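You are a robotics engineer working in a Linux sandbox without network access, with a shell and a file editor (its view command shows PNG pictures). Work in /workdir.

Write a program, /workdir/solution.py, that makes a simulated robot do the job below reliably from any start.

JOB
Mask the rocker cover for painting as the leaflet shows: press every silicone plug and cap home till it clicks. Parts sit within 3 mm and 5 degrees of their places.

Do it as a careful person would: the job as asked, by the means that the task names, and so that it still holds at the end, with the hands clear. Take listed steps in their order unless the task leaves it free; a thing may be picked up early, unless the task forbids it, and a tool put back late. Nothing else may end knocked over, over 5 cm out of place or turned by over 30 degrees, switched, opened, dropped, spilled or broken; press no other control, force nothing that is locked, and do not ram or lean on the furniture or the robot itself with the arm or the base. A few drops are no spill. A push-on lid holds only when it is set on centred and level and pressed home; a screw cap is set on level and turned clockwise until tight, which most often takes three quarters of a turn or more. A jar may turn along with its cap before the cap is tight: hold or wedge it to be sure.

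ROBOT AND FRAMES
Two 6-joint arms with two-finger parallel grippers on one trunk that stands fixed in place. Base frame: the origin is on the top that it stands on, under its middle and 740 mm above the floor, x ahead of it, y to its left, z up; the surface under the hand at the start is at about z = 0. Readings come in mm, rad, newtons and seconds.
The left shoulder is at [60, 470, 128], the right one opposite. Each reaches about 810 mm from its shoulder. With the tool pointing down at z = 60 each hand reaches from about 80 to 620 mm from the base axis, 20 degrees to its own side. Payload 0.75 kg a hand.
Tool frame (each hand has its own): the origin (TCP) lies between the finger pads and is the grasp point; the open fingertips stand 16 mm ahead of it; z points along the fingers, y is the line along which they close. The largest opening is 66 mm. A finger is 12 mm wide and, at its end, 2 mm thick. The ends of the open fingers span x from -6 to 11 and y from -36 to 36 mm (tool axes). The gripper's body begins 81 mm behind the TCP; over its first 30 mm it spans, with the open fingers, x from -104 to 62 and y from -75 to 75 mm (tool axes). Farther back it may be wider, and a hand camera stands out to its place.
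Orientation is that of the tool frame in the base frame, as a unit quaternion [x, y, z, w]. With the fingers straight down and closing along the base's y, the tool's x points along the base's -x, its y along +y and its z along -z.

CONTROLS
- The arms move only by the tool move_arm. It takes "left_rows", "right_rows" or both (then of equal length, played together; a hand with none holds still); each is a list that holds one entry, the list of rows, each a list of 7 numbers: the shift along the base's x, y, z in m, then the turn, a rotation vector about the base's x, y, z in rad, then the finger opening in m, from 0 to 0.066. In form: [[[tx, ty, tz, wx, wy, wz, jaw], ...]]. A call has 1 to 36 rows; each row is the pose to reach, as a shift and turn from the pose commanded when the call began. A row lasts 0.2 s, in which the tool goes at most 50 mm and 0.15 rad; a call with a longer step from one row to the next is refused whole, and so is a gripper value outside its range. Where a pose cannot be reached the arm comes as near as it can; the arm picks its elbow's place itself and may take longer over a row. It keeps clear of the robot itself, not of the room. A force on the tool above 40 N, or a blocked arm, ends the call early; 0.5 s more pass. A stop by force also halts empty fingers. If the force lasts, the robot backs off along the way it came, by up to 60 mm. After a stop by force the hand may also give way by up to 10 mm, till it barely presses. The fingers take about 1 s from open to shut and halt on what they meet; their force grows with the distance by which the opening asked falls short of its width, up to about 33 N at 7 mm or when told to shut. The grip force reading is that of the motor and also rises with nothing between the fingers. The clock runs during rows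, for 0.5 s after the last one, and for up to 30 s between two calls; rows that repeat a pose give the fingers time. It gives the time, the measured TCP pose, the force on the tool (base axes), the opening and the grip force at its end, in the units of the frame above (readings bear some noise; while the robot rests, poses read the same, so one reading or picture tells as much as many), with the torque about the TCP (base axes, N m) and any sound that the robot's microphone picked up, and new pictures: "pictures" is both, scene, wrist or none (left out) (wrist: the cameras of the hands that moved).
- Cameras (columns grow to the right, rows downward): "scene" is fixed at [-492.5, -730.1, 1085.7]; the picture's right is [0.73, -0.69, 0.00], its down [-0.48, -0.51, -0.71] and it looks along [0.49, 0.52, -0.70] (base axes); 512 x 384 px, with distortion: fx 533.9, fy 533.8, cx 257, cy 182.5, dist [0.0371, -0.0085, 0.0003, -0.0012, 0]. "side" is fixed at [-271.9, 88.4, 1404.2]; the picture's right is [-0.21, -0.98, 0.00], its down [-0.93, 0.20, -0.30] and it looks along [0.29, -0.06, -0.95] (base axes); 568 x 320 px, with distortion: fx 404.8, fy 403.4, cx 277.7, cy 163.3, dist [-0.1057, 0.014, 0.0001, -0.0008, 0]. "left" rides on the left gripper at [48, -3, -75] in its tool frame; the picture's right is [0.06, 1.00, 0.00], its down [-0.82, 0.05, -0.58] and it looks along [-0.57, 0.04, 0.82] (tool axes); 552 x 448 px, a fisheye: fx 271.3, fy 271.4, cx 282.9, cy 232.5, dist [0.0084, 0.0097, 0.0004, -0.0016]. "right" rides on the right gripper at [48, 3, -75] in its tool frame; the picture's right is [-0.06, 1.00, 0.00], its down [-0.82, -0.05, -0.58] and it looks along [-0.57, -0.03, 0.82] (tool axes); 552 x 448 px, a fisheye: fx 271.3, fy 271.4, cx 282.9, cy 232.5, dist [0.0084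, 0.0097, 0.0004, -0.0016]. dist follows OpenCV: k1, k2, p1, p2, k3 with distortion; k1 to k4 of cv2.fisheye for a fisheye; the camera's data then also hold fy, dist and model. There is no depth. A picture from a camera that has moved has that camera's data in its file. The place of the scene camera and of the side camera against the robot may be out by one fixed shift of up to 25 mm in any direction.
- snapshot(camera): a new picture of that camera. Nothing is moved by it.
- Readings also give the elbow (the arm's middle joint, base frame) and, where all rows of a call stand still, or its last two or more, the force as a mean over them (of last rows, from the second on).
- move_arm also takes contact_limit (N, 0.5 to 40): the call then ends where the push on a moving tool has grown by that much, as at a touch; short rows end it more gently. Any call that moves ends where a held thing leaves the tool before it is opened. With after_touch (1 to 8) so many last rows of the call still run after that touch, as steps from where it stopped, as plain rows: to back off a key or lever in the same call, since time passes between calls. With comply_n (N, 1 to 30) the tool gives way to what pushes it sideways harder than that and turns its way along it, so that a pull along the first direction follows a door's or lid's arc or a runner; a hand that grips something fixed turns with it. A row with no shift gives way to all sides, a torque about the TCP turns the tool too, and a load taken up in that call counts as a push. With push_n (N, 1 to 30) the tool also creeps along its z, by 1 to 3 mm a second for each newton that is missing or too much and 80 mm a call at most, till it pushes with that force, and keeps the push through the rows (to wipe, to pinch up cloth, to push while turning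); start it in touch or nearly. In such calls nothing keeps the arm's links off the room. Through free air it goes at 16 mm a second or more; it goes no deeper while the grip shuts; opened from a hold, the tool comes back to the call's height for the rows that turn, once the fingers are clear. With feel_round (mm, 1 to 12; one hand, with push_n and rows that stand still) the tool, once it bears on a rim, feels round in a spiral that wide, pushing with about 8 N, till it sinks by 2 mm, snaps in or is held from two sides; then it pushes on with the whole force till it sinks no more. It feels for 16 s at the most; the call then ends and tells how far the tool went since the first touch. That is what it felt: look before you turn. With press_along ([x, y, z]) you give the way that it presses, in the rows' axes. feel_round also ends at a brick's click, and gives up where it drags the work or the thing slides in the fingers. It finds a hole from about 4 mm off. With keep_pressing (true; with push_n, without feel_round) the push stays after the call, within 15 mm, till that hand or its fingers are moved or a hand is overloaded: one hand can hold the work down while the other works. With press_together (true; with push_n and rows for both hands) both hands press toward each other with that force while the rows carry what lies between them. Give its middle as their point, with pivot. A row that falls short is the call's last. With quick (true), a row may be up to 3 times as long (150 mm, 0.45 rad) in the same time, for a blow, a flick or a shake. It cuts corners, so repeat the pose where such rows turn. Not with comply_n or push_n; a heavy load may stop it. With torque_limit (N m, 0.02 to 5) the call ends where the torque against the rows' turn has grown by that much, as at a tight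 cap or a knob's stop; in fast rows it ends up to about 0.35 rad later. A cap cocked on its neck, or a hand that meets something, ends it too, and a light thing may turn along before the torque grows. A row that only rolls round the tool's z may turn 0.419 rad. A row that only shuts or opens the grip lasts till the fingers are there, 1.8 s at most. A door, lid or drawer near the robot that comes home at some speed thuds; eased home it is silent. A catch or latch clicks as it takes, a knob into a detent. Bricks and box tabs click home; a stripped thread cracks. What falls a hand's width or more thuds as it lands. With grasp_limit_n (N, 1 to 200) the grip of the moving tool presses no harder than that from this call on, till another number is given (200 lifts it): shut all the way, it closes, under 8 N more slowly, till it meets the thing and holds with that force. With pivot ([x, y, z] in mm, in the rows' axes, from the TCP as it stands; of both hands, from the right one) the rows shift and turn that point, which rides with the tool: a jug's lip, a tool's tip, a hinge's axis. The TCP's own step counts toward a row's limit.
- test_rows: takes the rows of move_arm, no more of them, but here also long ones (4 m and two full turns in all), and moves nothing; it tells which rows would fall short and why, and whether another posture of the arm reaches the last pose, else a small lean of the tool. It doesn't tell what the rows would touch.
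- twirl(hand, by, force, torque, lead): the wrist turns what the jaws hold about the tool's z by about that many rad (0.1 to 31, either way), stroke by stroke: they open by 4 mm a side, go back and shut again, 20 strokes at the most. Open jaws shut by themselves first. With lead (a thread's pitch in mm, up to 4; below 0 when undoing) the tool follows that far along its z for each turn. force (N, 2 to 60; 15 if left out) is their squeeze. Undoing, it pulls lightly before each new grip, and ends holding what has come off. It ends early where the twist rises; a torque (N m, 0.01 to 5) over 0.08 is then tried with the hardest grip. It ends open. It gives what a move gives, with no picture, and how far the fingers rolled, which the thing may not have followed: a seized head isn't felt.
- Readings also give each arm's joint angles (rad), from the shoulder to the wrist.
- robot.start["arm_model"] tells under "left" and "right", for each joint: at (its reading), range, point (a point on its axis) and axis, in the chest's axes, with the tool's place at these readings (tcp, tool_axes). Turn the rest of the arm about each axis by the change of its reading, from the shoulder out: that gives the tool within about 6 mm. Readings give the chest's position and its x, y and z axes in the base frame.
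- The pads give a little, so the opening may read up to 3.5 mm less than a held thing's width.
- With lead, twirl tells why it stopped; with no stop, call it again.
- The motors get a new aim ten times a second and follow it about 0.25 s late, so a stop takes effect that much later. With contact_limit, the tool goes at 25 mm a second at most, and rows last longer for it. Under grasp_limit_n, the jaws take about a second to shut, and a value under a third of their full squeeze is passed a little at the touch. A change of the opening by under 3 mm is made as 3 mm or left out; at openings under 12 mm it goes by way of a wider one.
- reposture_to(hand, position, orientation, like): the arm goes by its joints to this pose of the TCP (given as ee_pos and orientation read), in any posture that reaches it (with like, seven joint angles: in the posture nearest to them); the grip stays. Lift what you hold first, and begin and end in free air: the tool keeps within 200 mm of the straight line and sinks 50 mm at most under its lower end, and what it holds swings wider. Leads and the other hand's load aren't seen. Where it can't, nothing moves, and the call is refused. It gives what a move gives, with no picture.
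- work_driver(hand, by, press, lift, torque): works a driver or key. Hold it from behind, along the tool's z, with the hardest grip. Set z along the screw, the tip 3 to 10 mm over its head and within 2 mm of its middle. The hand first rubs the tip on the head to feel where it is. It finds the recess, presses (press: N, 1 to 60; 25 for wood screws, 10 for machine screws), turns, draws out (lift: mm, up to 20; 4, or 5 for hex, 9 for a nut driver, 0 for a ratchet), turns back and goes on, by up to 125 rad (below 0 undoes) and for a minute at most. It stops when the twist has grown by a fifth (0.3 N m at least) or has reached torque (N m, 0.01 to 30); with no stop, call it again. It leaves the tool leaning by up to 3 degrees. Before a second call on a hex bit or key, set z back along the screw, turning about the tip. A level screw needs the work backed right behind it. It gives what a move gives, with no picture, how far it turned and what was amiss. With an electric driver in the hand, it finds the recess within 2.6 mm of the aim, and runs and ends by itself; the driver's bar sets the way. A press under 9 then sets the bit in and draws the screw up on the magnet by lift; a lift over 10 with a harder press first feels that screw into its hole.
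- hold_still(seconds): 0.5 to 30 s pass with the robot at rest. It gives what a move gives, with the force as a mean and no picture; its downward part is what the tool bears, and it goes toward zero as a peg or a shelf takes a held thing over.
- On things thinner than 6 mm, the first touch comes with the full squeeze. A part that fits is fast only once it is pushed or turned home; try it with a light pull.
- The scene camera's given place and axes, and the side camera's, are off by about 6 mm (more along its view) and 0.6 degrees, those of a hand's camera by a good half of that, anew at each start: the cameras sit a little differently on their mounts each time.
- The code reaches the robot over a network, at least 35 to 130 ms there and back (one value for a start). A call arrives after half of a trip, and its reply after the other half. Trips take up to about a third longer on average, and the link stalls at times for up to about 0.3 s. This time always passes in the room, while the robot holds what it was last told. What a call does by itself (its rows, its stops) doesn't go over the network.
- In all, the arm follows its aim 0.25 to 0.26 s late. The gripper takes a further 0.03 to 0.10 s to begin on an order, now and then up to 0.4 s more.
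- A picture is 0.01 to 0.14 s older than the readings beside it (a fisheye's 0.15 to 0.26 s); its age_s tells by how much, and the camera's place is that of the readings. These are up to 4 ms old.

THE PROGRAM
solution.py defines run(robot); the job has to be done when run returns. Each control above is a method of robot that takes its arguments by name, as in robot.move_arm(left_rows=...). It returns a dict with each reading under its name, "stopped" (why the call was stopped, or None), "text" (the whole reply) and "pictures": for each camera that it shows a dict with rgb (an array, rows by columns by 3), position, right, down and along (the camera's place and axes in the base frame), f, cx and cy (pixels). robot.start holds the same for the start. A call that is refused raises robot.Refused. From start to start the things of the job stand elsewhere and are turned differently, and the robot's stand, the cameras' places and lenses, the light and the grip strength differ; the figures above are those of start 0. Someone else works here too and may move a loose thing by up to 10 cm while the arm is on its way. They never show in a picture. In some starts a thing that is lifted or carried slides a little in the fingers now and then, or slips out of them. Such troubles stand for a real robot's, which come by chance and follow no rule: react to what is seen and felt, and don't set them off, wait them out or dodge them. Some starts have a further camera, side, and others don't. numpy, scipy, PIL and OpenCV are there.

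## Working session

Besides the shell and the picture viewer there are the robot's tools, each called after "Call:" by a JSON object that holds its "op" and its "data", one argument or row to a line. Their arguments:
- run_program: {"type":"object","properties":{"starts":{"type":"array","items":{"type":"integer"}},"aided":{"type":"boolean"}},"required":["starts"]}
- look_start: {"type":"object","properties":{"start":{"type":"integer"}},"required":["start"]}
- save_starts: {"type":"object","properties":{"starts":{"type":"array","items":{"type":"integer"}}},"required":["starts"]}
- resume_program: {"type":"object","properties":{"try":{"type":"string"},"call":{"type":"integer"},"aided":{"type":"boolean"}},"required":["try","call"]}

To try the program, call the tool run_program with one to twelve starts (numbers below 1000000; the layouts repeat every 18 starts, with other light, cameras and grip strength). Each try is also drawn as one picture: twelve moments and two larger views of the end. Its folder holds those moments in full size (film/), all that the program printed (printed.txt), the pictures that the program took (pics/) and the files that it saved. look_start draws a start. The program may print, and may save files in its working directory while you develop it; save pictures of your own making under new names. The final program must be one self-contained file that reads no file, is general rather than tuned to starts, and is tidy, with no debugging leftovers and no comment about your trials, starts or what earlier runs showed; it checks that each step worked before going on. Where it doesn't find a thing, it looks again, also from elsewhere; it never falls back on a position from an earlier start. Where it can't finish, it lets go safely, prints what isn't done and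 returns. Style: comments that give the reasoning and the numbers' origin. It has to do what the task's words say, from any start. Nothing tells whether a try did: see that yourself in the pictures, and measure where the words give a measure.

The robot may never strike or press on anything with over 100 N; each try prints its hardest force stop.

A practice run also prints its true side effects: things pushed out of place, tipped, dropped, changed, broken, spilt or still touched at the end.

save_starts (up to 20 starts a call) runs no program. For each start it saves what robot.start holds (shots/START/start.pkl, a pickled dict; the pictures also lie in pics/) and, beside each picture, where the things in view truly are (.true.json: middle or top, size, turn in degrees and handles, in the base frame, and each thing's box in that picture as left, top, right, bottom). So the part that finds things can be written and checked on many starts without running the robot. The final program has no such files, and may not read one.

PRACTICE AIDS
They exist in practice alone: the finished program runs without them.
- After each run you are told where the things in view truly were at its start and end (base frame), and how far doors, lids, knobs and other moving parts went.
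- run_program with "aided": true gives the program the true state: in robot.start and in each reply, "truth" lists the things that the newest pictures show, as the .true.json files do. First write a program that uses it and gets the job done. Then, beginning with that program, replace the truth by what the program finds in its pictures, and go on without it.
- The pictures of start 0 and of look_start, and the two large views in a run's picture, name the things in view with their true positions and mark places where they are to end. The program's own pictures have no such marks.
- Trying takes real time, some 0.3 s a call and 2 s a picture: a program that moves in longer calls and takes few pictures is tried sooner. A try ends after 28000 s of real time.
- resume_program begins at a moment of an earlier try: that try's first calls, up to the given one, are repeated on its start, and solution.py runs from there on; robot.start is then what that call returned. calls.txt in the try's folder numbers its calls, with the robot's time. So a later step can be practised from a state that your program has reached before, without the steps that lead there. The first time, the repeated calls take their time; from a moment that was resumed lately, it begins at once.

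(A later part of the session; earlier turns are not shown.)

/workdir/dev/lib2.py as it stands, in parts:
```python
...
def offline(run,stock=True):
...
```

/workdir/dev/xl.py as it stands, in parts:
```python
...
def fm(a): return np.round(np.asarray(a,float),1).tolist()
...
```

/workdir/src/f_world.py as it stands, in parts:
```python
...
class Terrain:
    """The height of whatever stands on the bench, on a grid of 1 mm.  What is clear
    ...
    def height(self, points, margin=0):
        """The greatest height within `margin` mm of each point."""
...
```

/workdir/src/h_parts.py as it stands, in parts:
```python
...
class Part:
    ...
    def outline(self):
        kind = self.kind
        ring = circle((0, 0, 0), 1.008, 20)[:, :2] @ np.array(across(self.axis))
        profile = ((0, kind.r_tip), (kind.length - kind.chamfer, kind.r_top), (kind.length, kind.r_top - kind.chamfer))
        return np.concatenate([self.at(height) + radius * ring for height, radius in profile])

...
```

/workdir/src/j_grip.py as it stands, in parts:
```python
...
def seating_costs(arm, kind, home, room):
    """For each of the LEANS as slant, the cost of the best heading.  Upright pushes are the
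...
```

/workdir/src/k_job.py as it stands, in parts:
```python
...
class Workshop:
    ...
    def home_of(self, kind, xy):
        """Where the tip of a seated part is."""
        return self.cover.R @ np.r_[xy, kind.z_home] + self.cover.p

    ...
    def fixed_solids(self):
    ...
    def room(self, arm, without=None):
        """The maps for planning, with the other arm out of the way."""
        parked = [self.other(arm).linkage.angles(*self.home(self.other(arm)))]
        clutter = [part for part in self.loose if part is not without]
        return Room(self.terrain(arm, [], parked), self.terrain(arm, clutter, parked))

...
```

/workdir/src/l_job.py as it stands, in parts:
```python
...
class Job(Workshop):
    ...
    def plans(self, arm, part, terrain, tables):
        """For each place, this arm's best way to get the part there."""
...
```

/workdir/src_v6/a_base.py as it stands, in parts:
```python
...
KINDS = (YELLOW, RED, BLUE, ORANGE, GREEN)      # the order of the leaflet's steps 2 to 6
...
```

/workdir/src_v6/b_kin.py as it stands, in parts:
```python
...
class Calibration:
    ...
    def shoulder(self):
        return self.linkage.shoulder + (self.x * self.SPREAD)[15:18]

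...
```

View /workdir/runs/048_start125/film.png

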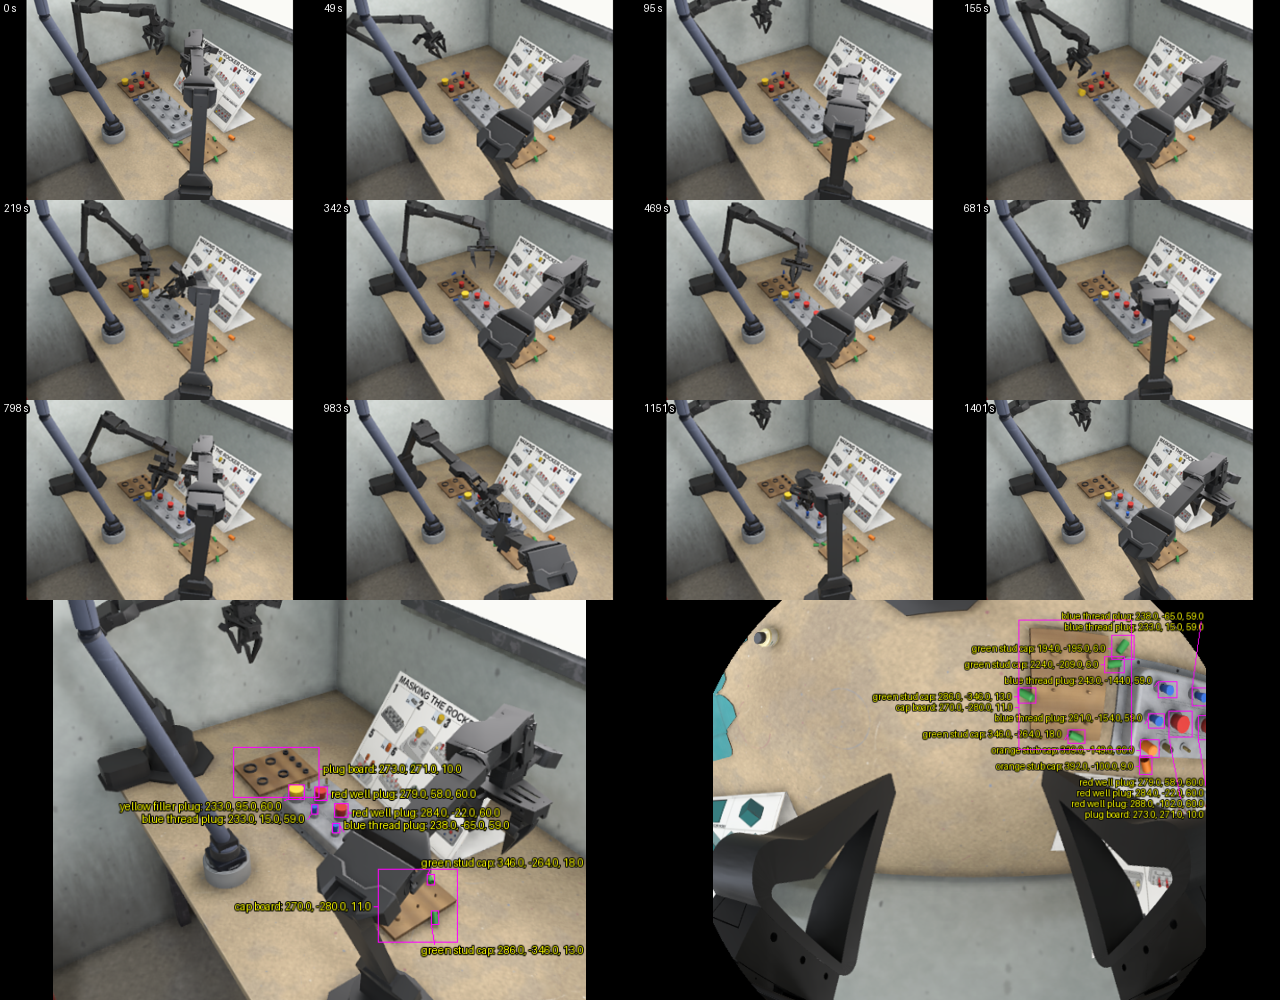

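```bash
cd /workdir/dev; cat > s3.py <<'E'
from lib2 import *
rng=np.random.default_rng(0); K={k.name[:3]:k for k in KINDS}
W,V=offline(sys.argv[1],False); del V
for A in W.arms: A.can_reach=lambda p:True; A.grip=lambda *a:0
print([fm(A.calibration.shoulder()) for A in W.arms],[fm(b.p) for b in W.boards],fm(W.leaflet.p),W.leaflet.yaw)
ground=Terrain(W.fixed_solids()); tabs={}
for name in ('ora','blu'):
  k=K[name]
  for c in [(103,-84),(116,-96),(103,0),(120,60),(100,120),(135,-40),(-100,0),(-100,-60),(-103,100)]:
    out=[]
    for a in np.arange(4)*np.pi/4+0.1:
        rise=np.arctan2(k.r_top-k.r_tip,k.length)
        P=Part(k,np.r_[c,50.],np.r_[np.cos(a)*np.cos(rise),np.sin(a)*np.cos(rise),np.sin(rise)],end_seen=False)
        P.centre[2]-=P.outline()[:,2].min()
        W.loose=[P]; xy=k.places[0]
        if k not in tabs: tabs[k]={xy:{B:seating_costs(B,k,W.home_of(k,xy),W.room(B,without=P)) for B in W.arms}}
        best=99
        for f in (0,4):
            P.failures=f
            pl=[p for A in W.arms for p in W.plans(A,P,W.room(A).cluttered,tabs[k])]
            if pl: best=min(p.cost for p in pl)-f; break
        out.append(best)
    print(name,c,ground.height(np.r_[c,0]),fm(out),flush=True)
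E
time python s3.py 048_start125; cat ../src/j_grip.py
```

```text
[[-218.6, 478.2, 129.4], [-206.2, -458.1, 129.2]] [[4.0, 280.0, 0.0], [-1.0, -265.0, -0.0]] [158.0, -27.0, -0.0] -0.06351247766053798
ora (103, -84) 0.0 [3.1, 4.1, 4.3, 4.6]
ora (116, -96) 0.0 [3.1, 3.1, 4.3, 3.1]
ora (103, 0) 0.0 [3.2, 4.8, 4.6, 5.1]
ora (120, 60) 0.0 [3.2, 3.5, 4.2, 3.2]
ora (100, 120) 0.0 [3.2, 3.6, 4.4, 5.1]
ora (135, -40) 0.0 [3.2, 4.3, 4.3, 3.7]
ora (-100, 0) 0.0 [3.7, 5.7, 4.5, 5.2]
ora (-100, -60) 0.0 [3.3, 5.2, 4.3, 4.6]
ora (-103, 100) 0.0 [3.3, 4.8, 4.4, 3.3]
blu (103, -84) 0.0 [3.1, 3.9, 4.4, 4.4]
blu (116, -96) 0.0 [3.1, 3.2, 4.4, 3.1]
blu (103, 0) 0.0 [3.2, 4.6, 4.9, 5.4]
blu (120, 60) 0.0 [3.4, 3.6, 3.8, 3.4]
blu (100, 120) 0.0 [3.4, 3.4, 4.7, 6.2]
blu (135, -40) 0.0 [3.2, 5.1, 4.4, 3.7]
blu (-100, 0) 0.0 [4.7, 6.7, 5.1, 5.1]
blu (-100, -60) 0.0 [4.4, 6.0, 4.7, 4.4]
blu (-103, 100) 0.0 [3.4, 5.2, 4.6, 3.6]
# ---------------------------------------------------------------------------
# Choosing how to take a part, and how to stand over a place.  A part is pinched
# across its top end.  Its slant in the fingers is also the hand's lean when it is
# seated, so a lying part is taken with a lean one way and seated with one the other.
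# ---------------------------------------------------------------------------
LEANS = np.radians(np.arange(-45, 61, 5.0))        # beyond these the hand meets the bench
HEADINGS = np.radians(np.arange(0, 360, 8.0))
LET_GO = 8.0                                       # mm by which the jaws open beyond a part
REACH = 720.0                                      # from the shoulder to the bench, with the hand leaning
HANDOVER = 2.0                                     # the cost of laying a part down for the other arm


@dataclass
class Room:
    """Two maps: of what must not be touched, and of that together with the loose parts."""
    firm: Terrain
    cluttered: Terrain

    def awkwardness(self, arm, R, p, narrow, wide):
        """The cost of tool poses in which the jaws go between two openings: about 1 for each
        thing that is tight, more if a loose part gets nudged, infinite for one that won't do."""
        th = arm.calibration.angles(R, p)
        cost = strain(arm, th) + np.minimum(0.3 * strain(arm, arm.calibration.angles(R, p + 60 * UP)), 1.5)
        cost += 2 * np.nan_to_num(np.maximum(0, (1.35 - th[:, 2]) / 0.5)) ** 2      # stretched, it is less exact
        narrow, wide = np.broadcast_arrays(narrow, wide, cost)[:2]
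        ok = np.flatnonzero(np.isfinite(cost))
        hand = np.minimum(self.cluttered.hand_gap(R[ok], p[ok]), self.cluttered.forearm_gap(arm, th[ok]))
        cost[ok] += np.where(hand > 4, np.maximum(0, 1.4 - hand / 10), np.inf)
        ok = np.flatnonzero(np.isfinite(cost))
        R, p, narrow, wide = R[ok], p[ok], narrow[ok], wide[ok]
        firm = np.minimum(self.firm.finger_gap(R, p, wide, 1), self.firm.finger_gap(R, p, narrow, 0))
        tight, nudge = (np.clip(-self.cluttered.finger_gap(R, p, wide, margin), 0, 8) / 8 for margin in (3, 1))
        own = own_gap(arm, th[ok], wide)
        cost[ok] += np.where((firm > 0) & (own > -1), 0.7 * tight + 4 * np.sqrt(nudge) + np.maximum(0, 1.5 - own / 7), np.inf)
        return cost


def pinches(part, daring):
    """Ways to shut the fingers on a part: the line of closing, the point between the pads,
    the width to be spanned, a cost, and whether it can be seated from that hold.  A `daring` of 1
    gives less sure ones, for a part that lies against a board's edge or among holders,
    and one of 2 also tips the hand sideways, for a part close by the arm's foot."""
    kind, axis = part.kind, part.axis
    level = unit(np.cross(UP, axis) + [1e-9, 0, 0])
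    around = circle((0, 0, 0), 1.0, 12 if daring == 1 else 24)[:, :2] @ np.array([level, np.cross(axis, level)])
    around = around[np.abs(around[:, 2]) < (0.55 if daring == 2 else 0.2)]
    depths, offsets = (((6, 9), (0,)), ((5, 9, 13, 17), (-2, 0, 2)), ((5, 9, 14), (-1.5, 1.5)))[daring]
    for y, depth, offset in itertools.product(around, depths, offsets):
        radius = np.interp(depth - 6, (0, kind.length), (kind.r_top, kind.r_tip))
        cost = 0.02 * depth + 0.2 * abs(offset) + abs(y[2])
        yield y, part.at(kind.length - depth) + offset * y, 2 * radius, cost, depth < 10
    if daring and abs(axis[2]) < 0.3:        # end to end, or across its diagonal
        slopes, offsets = ((-0.25, 0.25), (-4.5, -2, 2, 4.5)) if daring == 2 else ((0,), (-5, -2.5, 0, 2.5, 5))
        for yaw, sign, slope, offset in itertools.product((-0.4, -0.2, 0, 0.2, 0.4), (-1, 1), slopes, offsets):
            y = unit(sign * about(2, yaw) @ np.cross(level, UP) + slope * UP)
            middle = np.r_[part.centre[:2], min(part.at(0)[2], part.at(kind.length)[2]) + 1] + offset * np.cross(y, UP)
            yield y, middle, np.ptp(part.outline() @ y), 0.3 + abs(yaw) + abs(slope) + 0.04 * offset ** 2, False


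def grasps(arm, part, room, daring=0):
    """Ways to take a part: their costs, tool poses and openings, and the part's slant
    in the fingers, which is NaN if it can only be laid down again from that hold."""
    y, centre, width, cost, seatable = (np.repeat(column, 2 * len(LEANS), 0) for column in zip(*pinches(part, daring)))
    clear = np.resize(np.repeat((4.5, 2.5), len(LEANS)), len(y))      # room beside the part, each side
    x = unit(np.cross(y, UP))
    R = np.stack([x, y, np.cross(x, y)], -1) @ hand_axes(0.0, np.resize(LEANS, len(y)))
    p, jaw = centre - R @ PAD, np.minimum(width + 2 * clear, JAW_OPEN)
    # Where the fingertips would meet the ground, they take the part higher up.
    lift = np.maximum(0, 0.6 - np.minimum(room.firm.finger_gap(R, p, jaw, 1), room.firm.finger_gap(R, p, width - 4, 0)))
    upward = np.cross(x, y)
    p = p + upward * (lift / upward[:, 2])[:, None]
    ok = ((centre[:, None] - placed(FINGER_POINTS, R, p)) * upward[:, None]).sum(-1).max(1) > 2.0
    cost = cost + daring + 0.2 * lift + 0.2 * (4.5 - clear)
    cost[~ok] = np.inf
    cost[ok] += room.awkwardness(arm, R[ok], p[ok], width[ok] - 4, jaw[ok])
    slant = np.where(seatable, np.arctan2(-R[..., 0] @ part.axis, -R[..., 2] @ part.axis), np.nan)
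    found = cost, R, p, jaw, slant
    if daring == 2 or cost.min() + part.failures < 1.5 + 2 * daring:
        return found
    return [np.concatenate(pair) for pair in zip(found, grasps(arm, part, room, daring + 1))]


def hold_of(part, R, p):
    """The part in the frame of the tool."""
    return part.moved(R.T, -R.T @ p)


def seatings(arm, hold, home, room):
    """Costs and tool poses, for all headings, that put a held part's tip at `home`, upright."""
    x = unit(np.cross([0, 1, 0], hold.axis))
    upright = np.array([x, np.cross(hold.axis, x), hold.axis])
    R = about(2, HEADINGS) @ upright
    p = home - R @ hold.at(0)
    return room.awkwardness(arm, R, p, 2 * hold.kind.r_top - 4, 2 * hold.kind.r_top + LET_GO), R, p


def seating_costs(arm, kind, home, room):
    """For each of the LEANS as slant, the cost of the best heading.  Upright pushes are the
    stiffest, and a tip on the camera's side of the fingers is best seen; one on the far side is hidden."""
    costs = []
    for slant in LEANS:
        axis = np.array([-np.sin(slant), 0, -np.cos(slant)])
        hold = Part(kind, PAD - (kind.length / 2 - 7) * axis, axis)
        best = np.sort(seatings(arm, hold, home, room)[0])[:4]
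        costs.append(np.minimum(best, best[0] + 1.5).mean() + 0.8 * (slant - 0.3) ** 2 + 2 * max(0, -slant))
    return np.minimum(costs, 99)


def cost_at(slant, costs):
    return np.nan_to_num(np.interp(slant, LEANS, costs, left=99, right=99), nan=99)


def resting_leans(kind, axes):
    """For parts held with these axes (tool frame): how far from lying at rest each would
    be (rad) at each lean that the bench allows.  A plug lies with its wide end higher."""
    rise = np.arcsin(np.clip(axes @ hand_axes(0.0, LEANS[1:-1])[:, 2].T, -1, 1))
    return np.abs(rise - np.arctan2(kind.r_top - kind.r_tip, kind.length))


def layings(arm, taker, hold, room, random):
    """Costs and tool poses that lay a held part on a bare spot of the bench within the taker's reach."""
    spots = random.uniform((-190, -430, 0), (260, 430, 0), (30000, 3))
    for reacher in (arm, taker):
        spots = spots[np.linalg.norm(spots - reacher.calibration.shoulder(), axis=1) < REACH - 100]
    spots = spots[room.cluttered.height(spots, 40) == 0][:1200]
    off_rest = resting_leans(hold.kind, hold.axis)
    lean = random.choice(np.flatnonzero(off_rest < off_rest.min() + 0.1), len(spots))
    R = hand_axes(random.choice(HEADINGS, len(spots)), LEANS[1:-1][lean])
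    p = spots - R @ hold.centre
    p[:, 2] -= placed(np.r_[hold.outline(), FINGER_POINTS], R, p)[..., 2].min(1) - 1.0
    width = np.ptp(hold.outline()[:, 1])
    return room.awkwardness(arm, R, p, width - 4, width + LET_GO) + 3 * off_rest[lean], R, p


def watch_postures(watcher, terrain, screens, R, p, target, holder_eye, random):
    """Postures in which the other hand's camera sees a part that is held in the pose (R, p),
    and their merits.  It should look across the line of sight of the holder's own camera."""
    th, eyes, shown = viewpoints(watcher, terrain, target[None], 130, 290, random)
    rays, distance = unit(eyes - target), np.linalg.norm(eyes - target, axis=1)
    hand = placed(np.concatenate([HAND_POINTS, *both_fingers(FINGER_POINTS, 20.0)]), R, p) - target
    along = rays @ hand.T
    aside = np.sqrt(np.maximum((hand ** 2).sum(1) - along ** 2, 0)) + 99 * (along < 25)
    free = np.clip(aside.min(1) / 30, 0, 1) * shown[:, 0] * in_sight(screens, eyes, target[None])[:, 0]
    crosswise = np.abs(np.cross(unit(rays * [1, 1, 0]), unit((holder_eye - target) * [1, 1, 0]))[:, 2])
    # From 20 to 45 degrees up, both a part's tilt and the rims of the bores show well.
    elevation = 1 - 2 * np.maximum(0, np.abs(rays[:, 2] - 0.52) - 0.17)
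    return th, 3 * free * (0.45 + 0.55 * crosswise) * elevation * (180 / np.maximum(distance, 180))
real	1m1.961s
user	1m1.633s
sys	0m4.912s
```

```bash
cd /workdir; cat src/b_kin.py src/c_view.py
```

```text
# ---------------------------------------------------------------------------
# Kinematics and their calibration
# ---------------------------------------------------------------------------
JOINTS = [0, 1, 3, 4, 5, 6]        # of the seven readings, the third is no joint
JOINT_AXES = (2, 1, 1, 2, 1, 2)    # with the arm straight up: z, y, y, z, y, z


class Linkage:
    """One arm as its motors read it, in the robot's base frame.  The angles are
    signed so that both arms have the same formulas."""

    def __init__(self, model, chest):
        R, t, axes, points = np.eye(3), np.array(chest, float), [], []
        for j in JOINTS:                                   # unwind the model to all zeros
            axis, point = unit(np.array(model["axis"][j])), np.array(model["point"][j])
            axes.append(R @ axis)
            points.append(R @ point + t)
            back = turn(-model["at"][j] * axis)
            t, R = t + R @ (point - back @ point), R @ back
        self.sign = np.sign([a[k] for a, k in zip(axes, JOINT_AXES)])
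        self.limits = np.sort(np.array(model["range"])[JOINTS] * self.sign[:, None], 1)
        self.shoulder = points[1]
        self.upper = (points[2] - points[1]) * [1, 0, 1]
        self.fore = points[4][2] - points[2][2]
        self.hand = (R @ model["tcp"] + t)[2] - points[4][2]

    def chain(self, th):
        """Tool axes, TCP, and each joint's axis and a point on it."""
        R, axes, frames = np.eye(3), [], []
        for j, k in enumerate(JOINT_AXES):
            R = R @ about(k, th[..., j])
            axes.append(R[..., k])
            frames.append(R)
        shoulder = np.broadcast_to(self.shoulder, axes[0].shape)
        elbow = shoulder + frames[1] @ self.upper
        wrist = elbow + frames[2][..., 2] * self.fore
        points = [shoulder, shoulder, elbow, wrist, wrist, wrist]
        return R, wrist + R[..., 2] * self.hand, np.stack(axes, -2), np.stack(points, -2)

    def pose(self, th):
        return self.chain(th)[:2]

    def jacobian(self, th, point=(0, 0, 0)):
        """Shift (mm) of a point of the tool, and the tool's turn, per radian of each joint."""
        R, p, axes, points = self.chain(th)
        return np.r_[np.cross(axes, p + R @ np.array(point, float) - points).T, axes.T]

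    def angles(self, R, p):
        """Joint angles for a pose, elbow up and wrist bent down; NaN beyond reach."""
        w = p - R[..., 2] * self.hand - self.shoulder
        upper, crank = np.linalg.norm(self.upper), np.arctan2(self.upper[0], self.upper[2])
        out = np.hypot(w[..., 0], w[..., 1])
        cos = (out ** 2 + w[..., 2] ** 2 - upper ** 2 - self.fore ** 2) / (2 * upper * self.fore)
        bend = np.arccos(np.where(np.abs(cos) < 1, cos, np.nan))
        th0 = np.arctan2(w[..., 1], w[..., 0])
        th1 = (np.arctan2(out, w[..., 2]) - crank
               - np.arctan2(self.fore * np.sin(bend), upper + self.fore * np.cos(bend)))
        th2 = bend + crank
        W = np.swapaxes(about(2, th0) @ about(1, th1 + th2), -1, -2) @ R
        return np.stack([th0, th1, th2, np.arctan2(W[..., 1, 2], W[..., 0, 2]),
                         np.arccos(np.clip(W[..., 2, 2], -1, 1)),
                         np.arctan2(W[..., 2, 1], -W[..., 2, 0])], -1)

    def weight_torque(self, th):
        """Torque of the arm's own weight at each joint, N m, from rough link masses."""
        R, p, axes, points = self.chain(th)
        shoulder, elbow, wrist = points[..., 1, :], points[..., 2, :], points[..., 4, :]
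        masses = ((0.8, 0.25 * shoulder + 0.75 * elbow, 2), (1.1, 0.5 * (elbow + wrist), 3),
                  (1.0, p + R @ np.array([-15.0, 0, -120]), 6))
        torque = np.zeros(th.shape)
        for kg, centre, joints in masses:
            moment = np.cross(centre[..., None, :] - points, -9.81e-3 * kg * UP)
            torque[..., :joints] += (moment * axes).sum(-1)[..., :joints]
        return torque


class Calibration:
    """Where the tool truly is, in the cover's frame, for given joint readings.

    The readings are degrees off, but in an orderly way: each joint has a zero
    error and bends under weight, and the arm's foot stands somewhere relative to
    the cover.  Every picture that shows the cover refines these numbers."""

    # Prior spreads: zero errors (rad), bending (rad per N m), the foot's turn (rad)
    # and shift (mm), and what the fingers' outline leaves open of the camera's mount.
    SPREAD = np.r_[[0.05] * 6, 1e-6, 0.002, 0.004, 0.015, 0.015, 1e-6,
                   0.008, 0.008, 0.2, 200, 200, 4, [0.003] * 3, [0.3] * 3]
    # What this model cannot explain in one picture (play in the gears): rad, mm.
    SLACK = np.r_[[0.003] * 3, [0.6] * 3]

    def __init__(self, linkage):
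        self.linkage = linkage
        self.x = np.zeros(len(self.SPREAD))
        self.mount = None          # the camera's axes and place in the tool frame
        self.sightings = []

    def tool(self, th, x=None):
        x = (self.x if x is None else x) * self.SPREAD
        R, p = self.linkage.pose(th + x[:6] + x[6:12] * self.linkage.weight_torque(th))
        foot = turn(x[12:15])
        return foot @ R, (p - self.linkage.shoulder) @ foot.T + self.linkage.shoulder + x[15:18]

    def shoulder(self):
        return self.linkage.shoulder + (self.x * self.SPREAD)[15:18]

    def elbow(self, th):
        return self.linkage.chain(th)[3][..., 2, :] - self.linkage.shoulder + self.shoulder()

    def elbow_side(self, th):
        """The y of the elbow housing's left rear corner.  Seen from above, the housing is
        94 mm wide and begins 15 mm behind the upper arm's end."""
        x = self.x * self.SPREAD
        heading, out = th[..., 0] + x[0] + x[14], self.linkage.upper[2] * np.sin(th[..., 1] + x[1]) - 15
        return self.shoulder()[1] + out * np.sin(heading) + 47 * np.cos(heading)

    def camera_in_tool(self, x=None):
        x = (self.x if x is None else x) * self.SPREAD
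        return turn(x[18:21]) @ self.mount[0], self.mount[1] + x[21:24]

    def camera(self, th, x=None):
        (R, p), (Rm, pm) = self.tool(th, x), self.camera_in_tool(x)
        return R @ Rm, p + R @ pm

    def angles(self, R, p):
        """The joint readings at which the tool is truly at this pose."""
        x = self.x * self.SPREAD
        foot, shoulder = turn(x[12:15]), self.linkage.shoulder
        th = self.linkage.angles(foot.T @ R, (p - x[15:18] - shoulder) @ foot + shoulder) - x[:6]
        return th - x[6:12] * self.linkage.weight_torque(th)

    def stand_with(self, other):
        """Both arms stand on one base, so the other's foot is a first guess at this one's."""
        self.x[12:18] = other.x[12:18]
        arm_to_arm = self.linkage.shoulder - other.linkage.shoulder
        self.x[15:18] += (turn((other.x * self.SPREAD)[12:15]) @ arm_to_arm - arm_to_arm) / self.SPREAD[15:18]

    def add(self, th, R, p, covariance):
        whiten = np.linalg.cholesky(np.linalg.inv(covariance + np.diag(self.SLACK ** 2))).T
        self.sightings.append((th, R, p, whiten))
        th, R, p, whiten = map(np.array, zip(*self.sightings))

        def residual(x):
            Rc, pc = self.camera(th, x)
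            return with_prior(apply(whiten, np.c_[turn_between(Rc, R), pc - p]).ravel(), 4.0, x)

        if len(self.sightings) == 1:       # the first one tells where the cover is at all
            self.x[15:17] += (p[0] - self.camera(th[0])[1])[:2] / self.SPREAD[15:17]
        self.x = gauss_newton(residual, self.x, 8 if len(th) < 8 else 2)[0]


# ---------------------------------------------------------------------------
# Pictures of the hand cameras
# ---------------------------------------------------------------------------
# One finger in the tool frame, with y counted outward from its tip's inner face.
# The three sharp edges of its outline, each with the dark side on its right:
FINGER_EDGES = np.array([[[16.9, 21.9, -28.5], [8.4, 3.4, 13.9]],
                         [[5.0, 0.0, 17.5], [-1.2, -0.1, 17.2]],
                         [[-3.5, 0.4, 13.4], [-23.3, 5.9, -40.7]]])
# Its two convex pieces, the wedge and the knuckle behind it:
FINGER_PIECES = (np.array([[7.4, 0, 17.6], [-3.3, 0, 17.3], [7.7, 1.9, 17.5], [18, 24.2, -33.6],
                           [16, 6.8, -35], [-27, 6.9, -51], [-27, 8, -57], [10, 30, -57]]),
                 np.array([[16, 6.8, -35], [18, 24.2, -33.6], [24, 6.6, -42], [27, 7, -50],
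                           [27, 24, -44], [28, 24, -54], [18, 8, -66], [18, 26, -66],
                           [-20, 7, -56], [-20, 7, -72]]))
GREY, WARM = (1 / 3, 1 / 3, 1 / 3), (1.0, 1.0, -2.0)
CALIBRATED = np.diag(np.repeat([0.004, 0.9], 3) ** 2)      # covariance (rad, mm) of a pose got from the joints


def both_fingers(points, jaw):
    shifted = points + np.multiply.outer(jaw, [[0, 0.5, 0]])
    return shifted, shifted * [1, -1, 1]


class View:
    """A fisheye picture with the pose (R, p) from which it was taken."""

    def __init__(self, picture, th, jaw, gains=1.0):
        self.rgb, self.gains = picture["rgb"], gains
        self.covariance = CALIBRATED
        self.contours = {}
        self.focal = np.array([picture["f"], picture["fy"]])
        self.centre = np.array([picture["cx"], picture["cy"]])
        self.dist = np.r_[np.array(picture["dist"])[::-1], 1.0]
        self.th, self.jaw = th, jaw
        self.R, self.p = np.eye(3), np.zeros(3)
        self.hidden = np.zeros(self.rgb.shape[:2], np.uint8)

    @cached_property
    def smooth(self):
        return cv2.GaussianBlur((self.rgb * self.gains).astype(np.float32), (0, 0), 0.7)

    @cached_property
    def warmth(self):
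        """Red less blue, over the brightness; NaN where hidden.  In any light the bench
        has about 0.08 more than the grey and white things, and the boards 0.17."""
        warmth = (self.smooth[..., 0] - self.smooth[..., 2]) / (self.smooth.sum(2) + 10)
        return np.where(self.hidden, np.nan, np.clip(warmth, -0.1, 0.3)).astype(np.float32)

    @cached_property
    def colours(self):
        """For each pixel, 1 + the number of the kind whose colour it has, else 0.  Orange
        in bright light pales to the boards' saturation, but is far richer in red;
        dark pixels must be more saturated, as grain and shade colour them."""
        hue, saturation, value = cv2.split(cv2.cvtColor(np.maximum(self.smooth, 0), cv2.COLOR_RGB2HSV))
        hue, chroma = (hue + 60) % 360 - 60, saturation * value
        colours = np.zeros(hue.shape, np.uint8)
        for k, kind in enumerate(KINDS):
            low, high, least = kind.hue
            colours[(hue > low) & (hue < high) & (chroma > np.minimum(least * value + 8, 105))] = k + 1
        return colours * (1 - self.hidden)

    def contour(self, kind):
        """Rays to the outlines of this kind's colour, and outward directions at them."""
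        if kind not in self.contours:
            mask = cv2.morphologyEx((self.colours == KINDS.index(kind) + 1).astype(np.uint8),
                                    cv2.MORPH_OPEN, np.ones((3, 3), np.uint8))
            outlines = cv2.findContours(mask, cv2.RETR_EXTERNAL, cv2.CHAIN_APPROX_NONE)[0]
            pixels = np.concatenate([np.zeros((1, 2), int)] + [o[:, 0] for o in outlines])[:30000]
            blurred = cv2.GaussianBlur(mask.astype(np.float32), (0, 0), 1.3)
            normals = -unit(np.stack([cv2.Sobel(blurred, -1, *d)[pixels[:, 1], pixels[:, 0]] for d in ((1, 0), (0, 1))], 1))
            pixels, strength = self.find_edges(pixels + 0.5 * normals, normals, kind.tint, 2.5)
            pixels, normals = pixels[strength > 6], normals[strength > 6]
            rays = self.rays(pixels) @ self.R
            self.contours[kind] = rays, unit(self.rays(pixels + normals) @ self.R - rays)
        return [v @ self.R.T for v in self.contours[kind]]

    def doubt(self, point):
        """Covariance of where this view puts a point, from the doubt about its own pose."""
        jac = np.c_[np.cross(np.eye(3), point - self.p).T, np.eye(3)]
        return jac @ self.covariance @ jac.T + 0.1 ** 2 * np.eye(3)

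    def project(self, points, R=None, p=None):
        c = (points - (self.p if p is None else p)) @ (self.R if R is None else R)
        r = np.hypot(c[..., 0], c[..., 1]) + 1e-9
        angle = np.arctan2(r, c[..., 2])
        bent = angle * np.polyval(self.dist, np.minimum(angle, 1.3) ** 2)      # the lens's formula holds only so far
        return self.centre + self.focal * c[..., :2] * (bent / r)[..., None]

    def rays(self, pixels):
        xy = (pixels - self.centre) / self.focal
        bent = np.linalg.norm(xy, axis=-1) + 1e-9
        angle = bent
        for _ in range(5):
            angle = bent / np.polyval(self.dist, angle ** 2)
        c = np.concatenate([xy * (np.sin(angle) / bent)[..., None], np.cos(angle)[..., None]], -1)
        return c @ self.R.T

    def on_plane(self, pixels, z):
        rays = self.rays(pixels)
        return self.p + rays * ((z - self.p[2]) / np.minimum(rays[..., 2], -1e-3))[..., None]

    def sample(self, image, pixels, outside=0):
        at = pixels.astype(np.float32)
        flat = at.ndim == 2
        at = at[:, None] if flat else at
        how = cv2.INTER_NEAREST if image.dtype == np.uint8 else cv2.INTER_CUBIC
        values = cv2.remap(image, at[..., 0], at[..., 1], how, borderValue=outside)
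        return values[:, 0] if flat else values

    def shows(self, points):
        return self.sample(self.hidden, self.project(points), 1) == 0

    def paint(self, mask, points, R=None, p=None):
        """Fills the outline of a convex body; its edges are cut up, as the lens bends them."""
        a, b = np.triu_indices(len(points), 1)
        t = np.linspace(0, 1, 5)[:, None, None]
        pixels = self.project((points[a] * t + points[b] * (1 - t)).reshape(-1, 3), R, p)
        cv2.fillConvexPoly(mask, cv2.convexHull(np.round(pixels).astype(np.int32)), 1)

    def hide_fingers(self, mount):
        rows, cols = np.indices(self.hidden.shape)
        mask = (np.hypot(cols - self.centre[0], rows - self.centre[1]) > 295).astype(np.uint8)
        for piece in FINGER_PIECES:
            for finger in both_fingers(piece, self.jaw):
                self.paint(mask, finger, *mount)
        self.hidden = cv2.dilate(mask, np.ones((3, 3), np.uint8))

    def hide_hand(self, R, p, jaw):
        """Leaves out the other hand, which is in this pose, except for a finger behind what it holds."""
        side = unit(self.p - p) @ R[:, 1]
        bodies = [finger for piece in FINGER_PIECES for finger, sign in zip(both_fingers(piece, jaw), (1, -1))
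                  if sign * side > -0.2]
        for body in bodies + [corners(*box) for box in HAND_BOXES]:
            self.paint(self.hidden, placed(body, R, p))

    def edge_normals(self, points, outward, along, R=None, p=None):
        """Pixels of points on edges, and unit normals that point to the edges' outer side."""
        pixels = self.project(points, R, p)
        t = self.project(points + 0.01 * along, R, p) - pixels
        normals = unit(np.c_[-t[:, 1], t[:, 0]])
        side = ((self.project(points + 0.01 * outward, R, p) - pixels) * normals).sum(1)
        return pixels, normals * np.where(side < 0, -1, 1)[:, None]

    def find_edges(self, pixels, normals, tints, reach):
        """Along each normal, where the tinted picture falls most steeply (to a
        fraction of a pixel), and by how much per pixel: zero if hidden or absent."""
        s = np.arange(-reach - 1, reach + 1.01, 0.5)
        line = pixels[:, None] + normals[:, None] * s[:, None]
        profile = (self.sample(self.smooth, line) * np.asarray(tints)[..., None, :]).sum(-1)
        fall = profile[:, :-2] - profile[:, 2:]
        k = (fall[:, 1:-1] * (1 - 0.3 * (s[2:-2] / reach) ** 2)).argmax(1) + 1
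        i = np.arange(len(k))
        a, b, c = fall[i, k - 1], fall[i, k], fall[i, k + 1]
        offset = s[k + 1] + 0.5 * np.clip((a - c) / (2 * (a - 2 * b + c) - 1e-6), -1, 1)
        covered = self.sample(self.hidden, line, 1) * (np.abs(s - offset[:, None]) <= 1.5)
        seen = ~covered.any(1) & (b >= 0.97 * np.maximum(a, c))
        return pixels + normals * offset[:, None], np.where(seen, np.maximum(b, 0), 0)

    def best_shift(self, pixels, normals, tints, reach):
        """The common shift of all these edges that fits the picture best."""
        steps = np.arange(-reach, reach + 0.1, 1.5)
        shifts = np.stack(np.meshgrid(steps, steps), -1).reshape(-1, 2)
        at = pixels[:, None] + shifts
        fall = self.sample(self.smooth, at - normals[:, None]) - self.sample(self.smooth, at + normals[:, None])
        fall = (fall * np.asarray(tints)[..., None, :]).sum(-1) * (1 - self.sample(self.hidden, at, 1))
        score = np.tanh(fall / 25).sum(0) * (1 - 0.15 * (shifts ** 2).sum(1) / reach ** 2)
        return shifts[score.argmax()]


def white_balance(view):
    """Gains that give the bench, which fills the top of this picture, its usual colour and brightness."""
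    pixels = view.rgb[20:150][view.hidden[20:150] == 0] + 1.0
    brightness = pixels.sum(1, keepdims=True)
    return np.array([0.383, 0.341, 0.276]) / np.median(pixels / brightness, 0) * 450 / np.median(brightness)


def fit_mount(views, R, p):
    """The camera's true pose in the tool frame, from the outline of the fingers,
    starting at the stated pose, which is some 3 mm and 0.3 degrees off."""
    t = np.linspace(0, 1, 12)[:, None, None]
    points = (FINGER_EDGES[:, 0] * t + FINGER_EDGES[:, 1] * (1 - t)).reshape(-1, 3)
    along = np.tile(FINGER_EDGES[:, 1] - FINGER_EDGES[:, 0], (12, 1))
    outward = np.tile([[1.0, 0.5, 0.5], [0, -1, 1], [-1, -1, 0]], (12, 1))
    along, outward = (np.r_[v, v * [1, -1, 1]] for v in (along, outward))
    spread = np.r_[[0.004] * 3, [3.0] * 3]
    x = np.zeros(6)
    for reach in (26, 16, 8, 4, 2):
        found = []
        for view in views:
            edge = np.concatenate(both_fingers(points, view.jaw))
            pixels, normals = view.edge_normals(edge, outward, along, turn(x[:3]) @ R, p + x[3:])
            target, strength = view.find_edges(pixels, normals, -np.array(GREY), reach)
            found.append((view, edge, target, normals * (strength > 10)[:, None]))

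        def residual(x):
            off = [((v.project(e, turn(x[:3]) @ R, p + x[3:]) - t) * n).sum(1) for v, e, t, n in found]
            return with_prior(np.concatenate(off), 0.25 * reach, x / spread)

        x = gauss_newton(residual, x, 3, 1e-5)[0]
    return turn(x[:3]) @ R, p + x[3:]
```

```bash
cd /workdir; cat src/d_cover.py src/g_things.py; cat dev/mk.sh; grep -n "LOG_" src/*.py | wc -l; python -m pyflakes --version
```

```text
# ---------------------------------------------------------------------------
# Finding the cover, and so the camera's own true pose
# ---------------------------------------------------------------------------
def dark_bores(view):
    """Outlines of dark ellipses that have a bright, colourless rim."""
    grey = view.smooth.mean(2)
    found = []
    for level in range(30, 200, 10):
        contours = cv2.findContours((grey < level).astype(np.uint8), cv2.RETR_LIST, cv2.CHAIN_APPROX_NONE)[0]
        for contour in contours:
            if not 12 <= len(contour) < 400 or cv2.contourArea(contour, True) > 0:
                continue
            centre, (a, b), _ = cv2.fitEllipse(contour)
            if not (a > 0.3 * b and abs(cv2.contourArea(contour) / (np.pi * a * b / 4 + 1e-6) - 1) < 0.08):
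                continue
            outline = contour[:, 0].astype(float)
            out = unit(outline - centre)
            rim = view.sample(view.smooth, outline + out * max(2, 0.08 * b))
            contrast = np.percentile(rim.mean(1), 20) / (view.sample(grey, outline - 1.5 * out).mean() + 5)
            if contrast > 1.3 and rim[:, 0].mean() < 1.3 * rim[:, 2].mean():
                found.append((contrast, np.array(centre), outline + 0.5 * out))
    kept = []
    for _, centre, outline in sorted(found, key=lambda f: -f[0]):
        if all(np.linalg.norm(centre - c) > len(o) / 12 + 3 for c, o in kept):
            kept.append((centre, outline))
    return [outline for _, outline in kept]


def search_cover(view):
    """Matches the pattern of the open bores, wherever the cover lies.  Only the
    view's height and tilt must be roughly right.  Sets its pose; says if it could."""
    bores = [(kind, xy) for kind, xy in PLACES if not kind.cap]
    model = np.array([complex(*xy) for _, xy in bores])
    centres, radii = [], []
    for outline in dark_bores(view):
        if view.rays(outline)[:, 2].max() < -0.25:
            flat = view.on_plane(outline, 55.0)
            centres.append((flat.max(0) + flat.min(0)) / 2)
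            radii.append(np.linalg.norm(flat - centres[-1], axis=1).mean())
    if len(centres) < 5:
        return False
    centres = np.array(centres)
    seen = centres[:, 0] + 1j * centres[:, 1]
    alike = np.abs(np.log(np.array(radii)[:, None] / [kind.r_fit for kind, _ in bores])) < 0.4
    best, pairs = 0, []
    for (i, a), (j, b) in itertools.combinations(np.argwhere(alike), 2):
        if i == j or a == b:
            continue
        similarity = (seen[i] - seen[j]) / (model[a] - model[b])
        if abs(np.log(abs(similarity))) < 0.25:
            miss = np.abs(seen[:, None] - seen[i] - similarity * (model - model[a])) + 1e3 * ~alike
            score = np.maximum(0, 1 - miss.min(0) / 18).sum()
            if score > best:
                best, angle = score, np.angle(similarity)
                pairs = [(miss[:, m].argmin(), m) for m in range(len(model)) if miss[:, m].min() < 18]
    if len(pairs) < 5:
        return False
    i, m = np.array(pairs).T
    points = np.c_[model[m].real, model[m].imag, np.full(len(m), 55.0)]
    pixels = view.project(centres[i])
    R = about(2, -angle) @ view.R
    p = about(2, -angle) @ (view.p - centres[i].mean(0)) + points.mean(0)

    def residual(x):
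        off = view.project(points, turn(x[:3]) @ R, p + x[3:]) - pixels
        return with_prior(off.ravel(), 2.0, x / np.r_[[0.1] * 3, [30] * 3])

    x = gauss_newton(residual, np.zeros(6), 10, 1e-5)[0]
    if (np.abs(residual(x)[0][:-6]).reshape(-1, 2).max(1) < 1.5).sum() < 5:
        return False
    view.R, view.p = turn(x[:3]) @ R, p + x[3:]
    return True


def cover_edges(eye, filled):
    """Points on the cover's edges that can be seen from `eye`, each with its outward
    and along directions and the tint that falls across it.  `filled` holds the
    places that have a part on them."""
    edges, posts = [], []

    def add(points, outward, along, tint):
        edges.append(np.broadcast_arrays(points, outward, along, np.array(tint, float)))

    def ring(centre, radius, count, tint):
        out = circle((0, 0, 0), 1.0, count)
        add(centre + radius * out, out, np.cross(UP, out), tint)

    def flanks(foot, heights, radii, tint):
        """The two lines at which the sight grazes an upright cone."""
        toward, slope = eye - foot, (radii[1] - radii[0]) / (heights[1] - heights[0])
        graze = np.arccos(np.clip((radii[0] + slope * (eye[2] - heights[0])) / np.hypot(*toward[:2]), -1, 1))
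        for a in np.arctan2(toward[1], toward[0]) + np.array([-graze, graze]):
            out = np.array([np.cos(a), np.sin(a), 0])
            add(foot + np.linspace(*(np.outer(radii, out) + np.outer(heights, UP)), 4), out, UP + slope * out, tint)

    for kind, xy in PLACES:
        foot = np.r_[xy, 0.0]
        count = int(np.clip(300 * kind.r_boss / np.linalg.norm(eye - foot - kind.z_boss * UP), 12, 36))
        ring(foot + kind.z_boss * UP, kind.r_boss, count, GREY)
        posts.append((*xy, kind.r_boss - 0.5, kind.z_boss - 0.5))
        if (kind, xy) in filled:
            heights = np.array([kind.z_boss + 3, kind.z_home + kind.length - 4])
            flanks(foot, heights, np.interp(heights - kind.z_home, (0, kind.length - kind.chamfer), (kind.r_tip, kind.r_top)),
                   np.multiply(kind.tint, 0.5))
            posts.append((*xy, kind.r_top + 1.5, kind.z_home + kind.length + 4))
        elif not kind.cap:
            ring(foot + kind.z_boss * UP, kind.r_fit, count, -np.array(GREY))
        else:
            flanks(foot, (kind.z_boss + 4, kind.z_mouth - 3), (kind.r_fit, kind.r_fit), WARM)
            posts.append((*xy, kind.r_fit - 0.5, kind.z_mouth))
    for axis, side in itertools.product((0, 1), (-1, 1)):
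        out, along = side * np.eye(3)[axis], np.eye(3)[1 - axis]
        if eye @ out > DECK[axis]:                      # else the body may hide the flange
            t = np.linspace(-1, 1, 12)[:, None] * (FLANGE[1 - axis] - 25)
            z = FLANGE[2] if eye @ out < FLANGE[axis] else 0.0
            add(out * FLANGE[axis] + t * along + z * UP, out, along, -0.6 * np.array(WARM))
    points, outward, along, tints = (np.concatenate(e) for e in zip(*edges))

    posts, sight = np.array(posts), eye - points
    offset = posts[None, :, :2] - points[:, None, :2]
    t = (offset * sight[:, None, :2]).sum(-1) / ((sight[:, :2] ** 2).sum(-1)[:, None] + 1e-9)
    t_top = (posts[:, 3] - points[:, 2:]) / np.maximum(sight[:, 2:], 1e-6)
    gap = np.linalg.norm(offset - np.clip(t, 0, np.clip(t_top, 0, 1))[..., None] * sight[:, None, :2], axis=-1)
    flank = along[:, 2] > 0.5
    own = flank[:, None] & (np.linalg.norm(offset, axis=-1) < posts[:, 2])
    seen = ~((gap < posts[:, 2]) & (t_top > 0) & ~own).any(1)
    seen &= flank | (unit(sight)[:, 2] > 0.2)                    # no rims seen edge on
    return points[seen], outward[seen], along[seen], tints[seen]


def track_cover(view, cover, filled, spread=(0.012, 2.5), least=0.5):
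    """Corrects the view's pose by the cover's edges.  `spread` tells how far off
    (rad, mm) it may be.  Returns the covariance of what the edges alone tell, or
    None, leaving the pose as it was, if under the `least` share of them fit."""
    points, outward, along, tints = cover_edges((view.p - cover.p) @ cover.R, filled)
    points, outward, along = placed(points, cover.R, cover.p), outward @ cover.R.T, along @ cover.R.T
    pixels, normals = view.edge_normals(points, outward, along)
    if len(points) < 25:
        return None
    on_part = np.abs(tints[:, 0] - tints[:, 1]) > 0       # the cover's own edges are told by brightness or warmth
    use = (view.sample(view.hidden, pixels, 1) == 0) & (on_part | (view.sample(view.colours, pixels) == 0))
    if np.sum(use) < 25:
        return None
    points, outward, along, tints = points[use], outward[use], along[use], tints[use]
    shift = view.best_shift(pixels[use], normals[use], tints, 12)
    R, p, x = view.R, view.p, np.zeros(6)
    spread = np.repeat(spread, 3)
    noise = 0.6                          # pixels; neighbouring points err together, so more than seen
    for search in (4, 3, 2, 2):
        pixels, normals = view.edge_normals(points, outward, along, turn(x[:3]) @ R, p + x[3:])
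        target, strength = view.find_edges(pixels + shift, normals, tints, search)
        weight = np.where(strength > 4, np.minimum(1, strength / 12), 0) / noise
        shift = 0

        def residual(x):
            off = ((view.project(points, turn(x[:3]) @ R, p + x[3:]) - target) * normals).sum(1)
            return with_prior(off * weight, 0.25 * search / noise, x / spread)

        x, info = gauss_newton(residual, x, 3, 1e-5)
    fitting = (weight > 0) & (np.abs(residual(x)[0][:-6]) < 0.7 * weight)
    view.cover_fit = (int(fitting.sum()), len(points))
    if fitting.sum() < max(20, least * len(points)):
        return None
    view.R, view.p, view.covariance = turn(x[:3]) @ R, p + x[3:], np.linalg.inv(info)
    return np.linalg.inv(info - np.diag(0.99 / spread ** 2))


# ---------------------------------------------------------------------------
# The big things on the bench: their shapes, and how they are found
# ---------------------------------------------------------------------------
def edge_line(a, b, outward, count):
    return np.c_[np.linspace(a, b, count), np.tile(outward, (count, 1))]


def edge_frame(x, y, z):
    """The four upper edges of a plate with these half sizes, short of its corners."""
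    return np.concatenate([edge_line((s * x, 8 - y, z), (s * x, y - 8, z), (s, 0, 0), 7) for s in (-1, 1)]
                          + [edge_line((8 - x, s * y, z), (x - 8, s * y, z), (0, s, 0), 7) for s in (-1, 1)])


class Thing:
    """Something that stands flat on the bench.  `solids` are convex bodies in its own
    frame; `edges` are points of its outline with their outward directions, and
    `contrast` is by how much it is warmer in colour than what lies beyond them."""

    def __init__(self, solids, edges, contrast, xy, plate=True):
        self.shapes, self.edges, self.contrast, self.plate = solids, edges, contrast, plate
        self.p, self.yaw = np.r_[xy, 0.0], 0.0
        self.found = False
        self.pushed = 0            # how far the robot has pushed it on purpose

    @property
    def R(self):
        return about(2, self.yaw)

    def solids(self):
        return [placed(shape, self.R, self.p) for shape in self.shapes]

    def match(self, views, p, yaw, width):
        """For each pose, how well the outline shows in the views, and how much of it is in sight."""
        points = placed(self.edges[:, :3], about(2, yaw), p)
        outward = self.edges[:, 3:] @ about(2, -yaw)
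        score = seen = 0
        for view in views:
            at = points.copy()
            if self.plate:         # a side that faces the camera ends at the bench
                at[..., 2] *= ((view.p - points) * outward).sum(-1) < 0
            aside = outward * (width + 1.7 * np.linalg.norm(view.p - self.p) / view.focal[0])      # the blur
            inner, outer = (view.sample(view.warmth, view.project(q), np.nan) for q in (at - aside, at + aside))
            fall = np.clip((inner - outer) / self.contrast, -0.5, 1)
            score = score + np.nansum(fall - 0.35, 1)
            seen = seen + np.isfinite(fall).sum(1)
        return score, seen

    def locate(self, views, span, swing):
        """Searches `span` mm and `swing` rad round its last pose, from coarse to fine."""
        radius = np.linalg.norm(self.edges[:, :2], axis=1).max()
        best, span = np.r_[self.p[:2], self.yaw], np.r_[span, swing * radius]
        for step in (9.0, 3.0, 1.0):
            grid = np.meshgrid(*[np.arange(-(s // step), s // step + 1) * step for s in span])
            poses = best + np.stack(grid, -1).reshape(-1, 3) / [1, 1, radius]
            score, seen = self.match(views, poses * [1, 1, 0], poses[:, 2], 0.7 * step)
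            best, span = poses[score.argmax()], np.minimum(span, 1.4 * step)
        self.quality = (score.max(), seen[score.argmax()])
        if score.max() < max(4, 0.15 * seen[score.argmax()]):
            return False
        self.p, self.yaw, self.found = best * [1, 1, 0], best[2], True
        return True


def make_cover():
    solids = [corners(-FLANGE * [1, 1, 0], FLANGE), corners(-DECK * [1, 1, 0], DECK)]
    solids += [circle((*xy, kind.z_mouth), kind.r_fit if kind.cap else kind.r_boss) for kind, xy in PLACES]
    return Thing(solids, edge_frame(*FLANGE), -0.1, (0, 0))


def make_board(half_x, half_y, holders, z_holders, xy):
    """A 12 mm board with rings or pins (x, y, radius) that may hold parts."""
    solids = [corners((-half_x, -half_y, 0), (half_x, half_y, 12))]
    for x, y, r in holders:
        outer, inner = (circle((x, y, z_holders), radius) for radius in (r, r - 2.5))
        # A small part may lie within a wide ring, so that is mapped as a wall.
        solids += [outer] if r < 10 else [np.r_[outer[[k - 1, k]], inner[[k - 1, k]]] for k in range(len(outer))]
    return Thing(solids, edge_frame(half_x, half_y, 12), 0.07, xy)


def make_boards():
    """They are first looked for beside the cover's two ends."""
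    rings = [(62, y, 8.5) for y in (-54, -18, 18, 54)] + [(5, 38, 15), (5, -32, 15), (-58, -32, 15), (-58, 38, 19)]
    pins = [(x, y, r) for x, r in ((55, 2.7), (5, 2.7), (-50, 5.5)) for y in (-27.5, 27.5)]
    return [make_board(90, 75, rings, 19, (0, 280)), make_board(85, 60, pins, 21, (0, -265))]


# The leaflet is an A3 card that leans back on a stand; its origin is the middle of its lower edge.
LEAFLET_FACE = np.array([[0, -210, 0], [0, 210, 0], [134, 210, 265], [134, -210, 265.0]])


def leaflet_steps(x, half_width):
    slope = LEAFLET_FACE[2, 0] / LEAFLET_FACE[2, 2]
    return [corners((x + slope * z, -half_width, 0), (200, half_width, z + 9)) for z in range(0, 265, 9)]


def make_leaflet():
    a, b, c, d = LEAFLET_FACE
    edges = np.concatenate([edge_line(0.97 * a, 0.97 * b, (-1, 0, 0), 15),
                            edge_line(0.95 * a + 0.05 * d, 0.5 * (a + d), (0, -1, 0), 5),
                            edge_line(0.95 * b + 0.05 * c, 0.5 * (b + c), (0, 1, 0), 5)])
    return Thing(leaflet_steps(-3, 218), edges, -0.06, (160, 0), plate=False)


def make_corner(xy):
    """The corner of the room, in which the bench stands."""
    solids = [corners((0, -1400, 0), (200, 200, 2000)), corners((-1000, 0, 0), (200, 200, 2000))]
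    edges = np.concatenate([edge_line((0, -250, 0), (0, -30, 0), (-1, 0, 0), 12),
                            edge_line((-480, 0, 0), (-30, 0, 0), (0, -1, 0), 24)])
    return Thing(solids, edges, -0.05, xy, plate=False)
#!/bin/bash
cd /workdir; cat src/[a-y]_*.py dev/xl.py dev/$1.py > solution.py
python dev/dups.py
26
python3.13: No module named pyflakes
```

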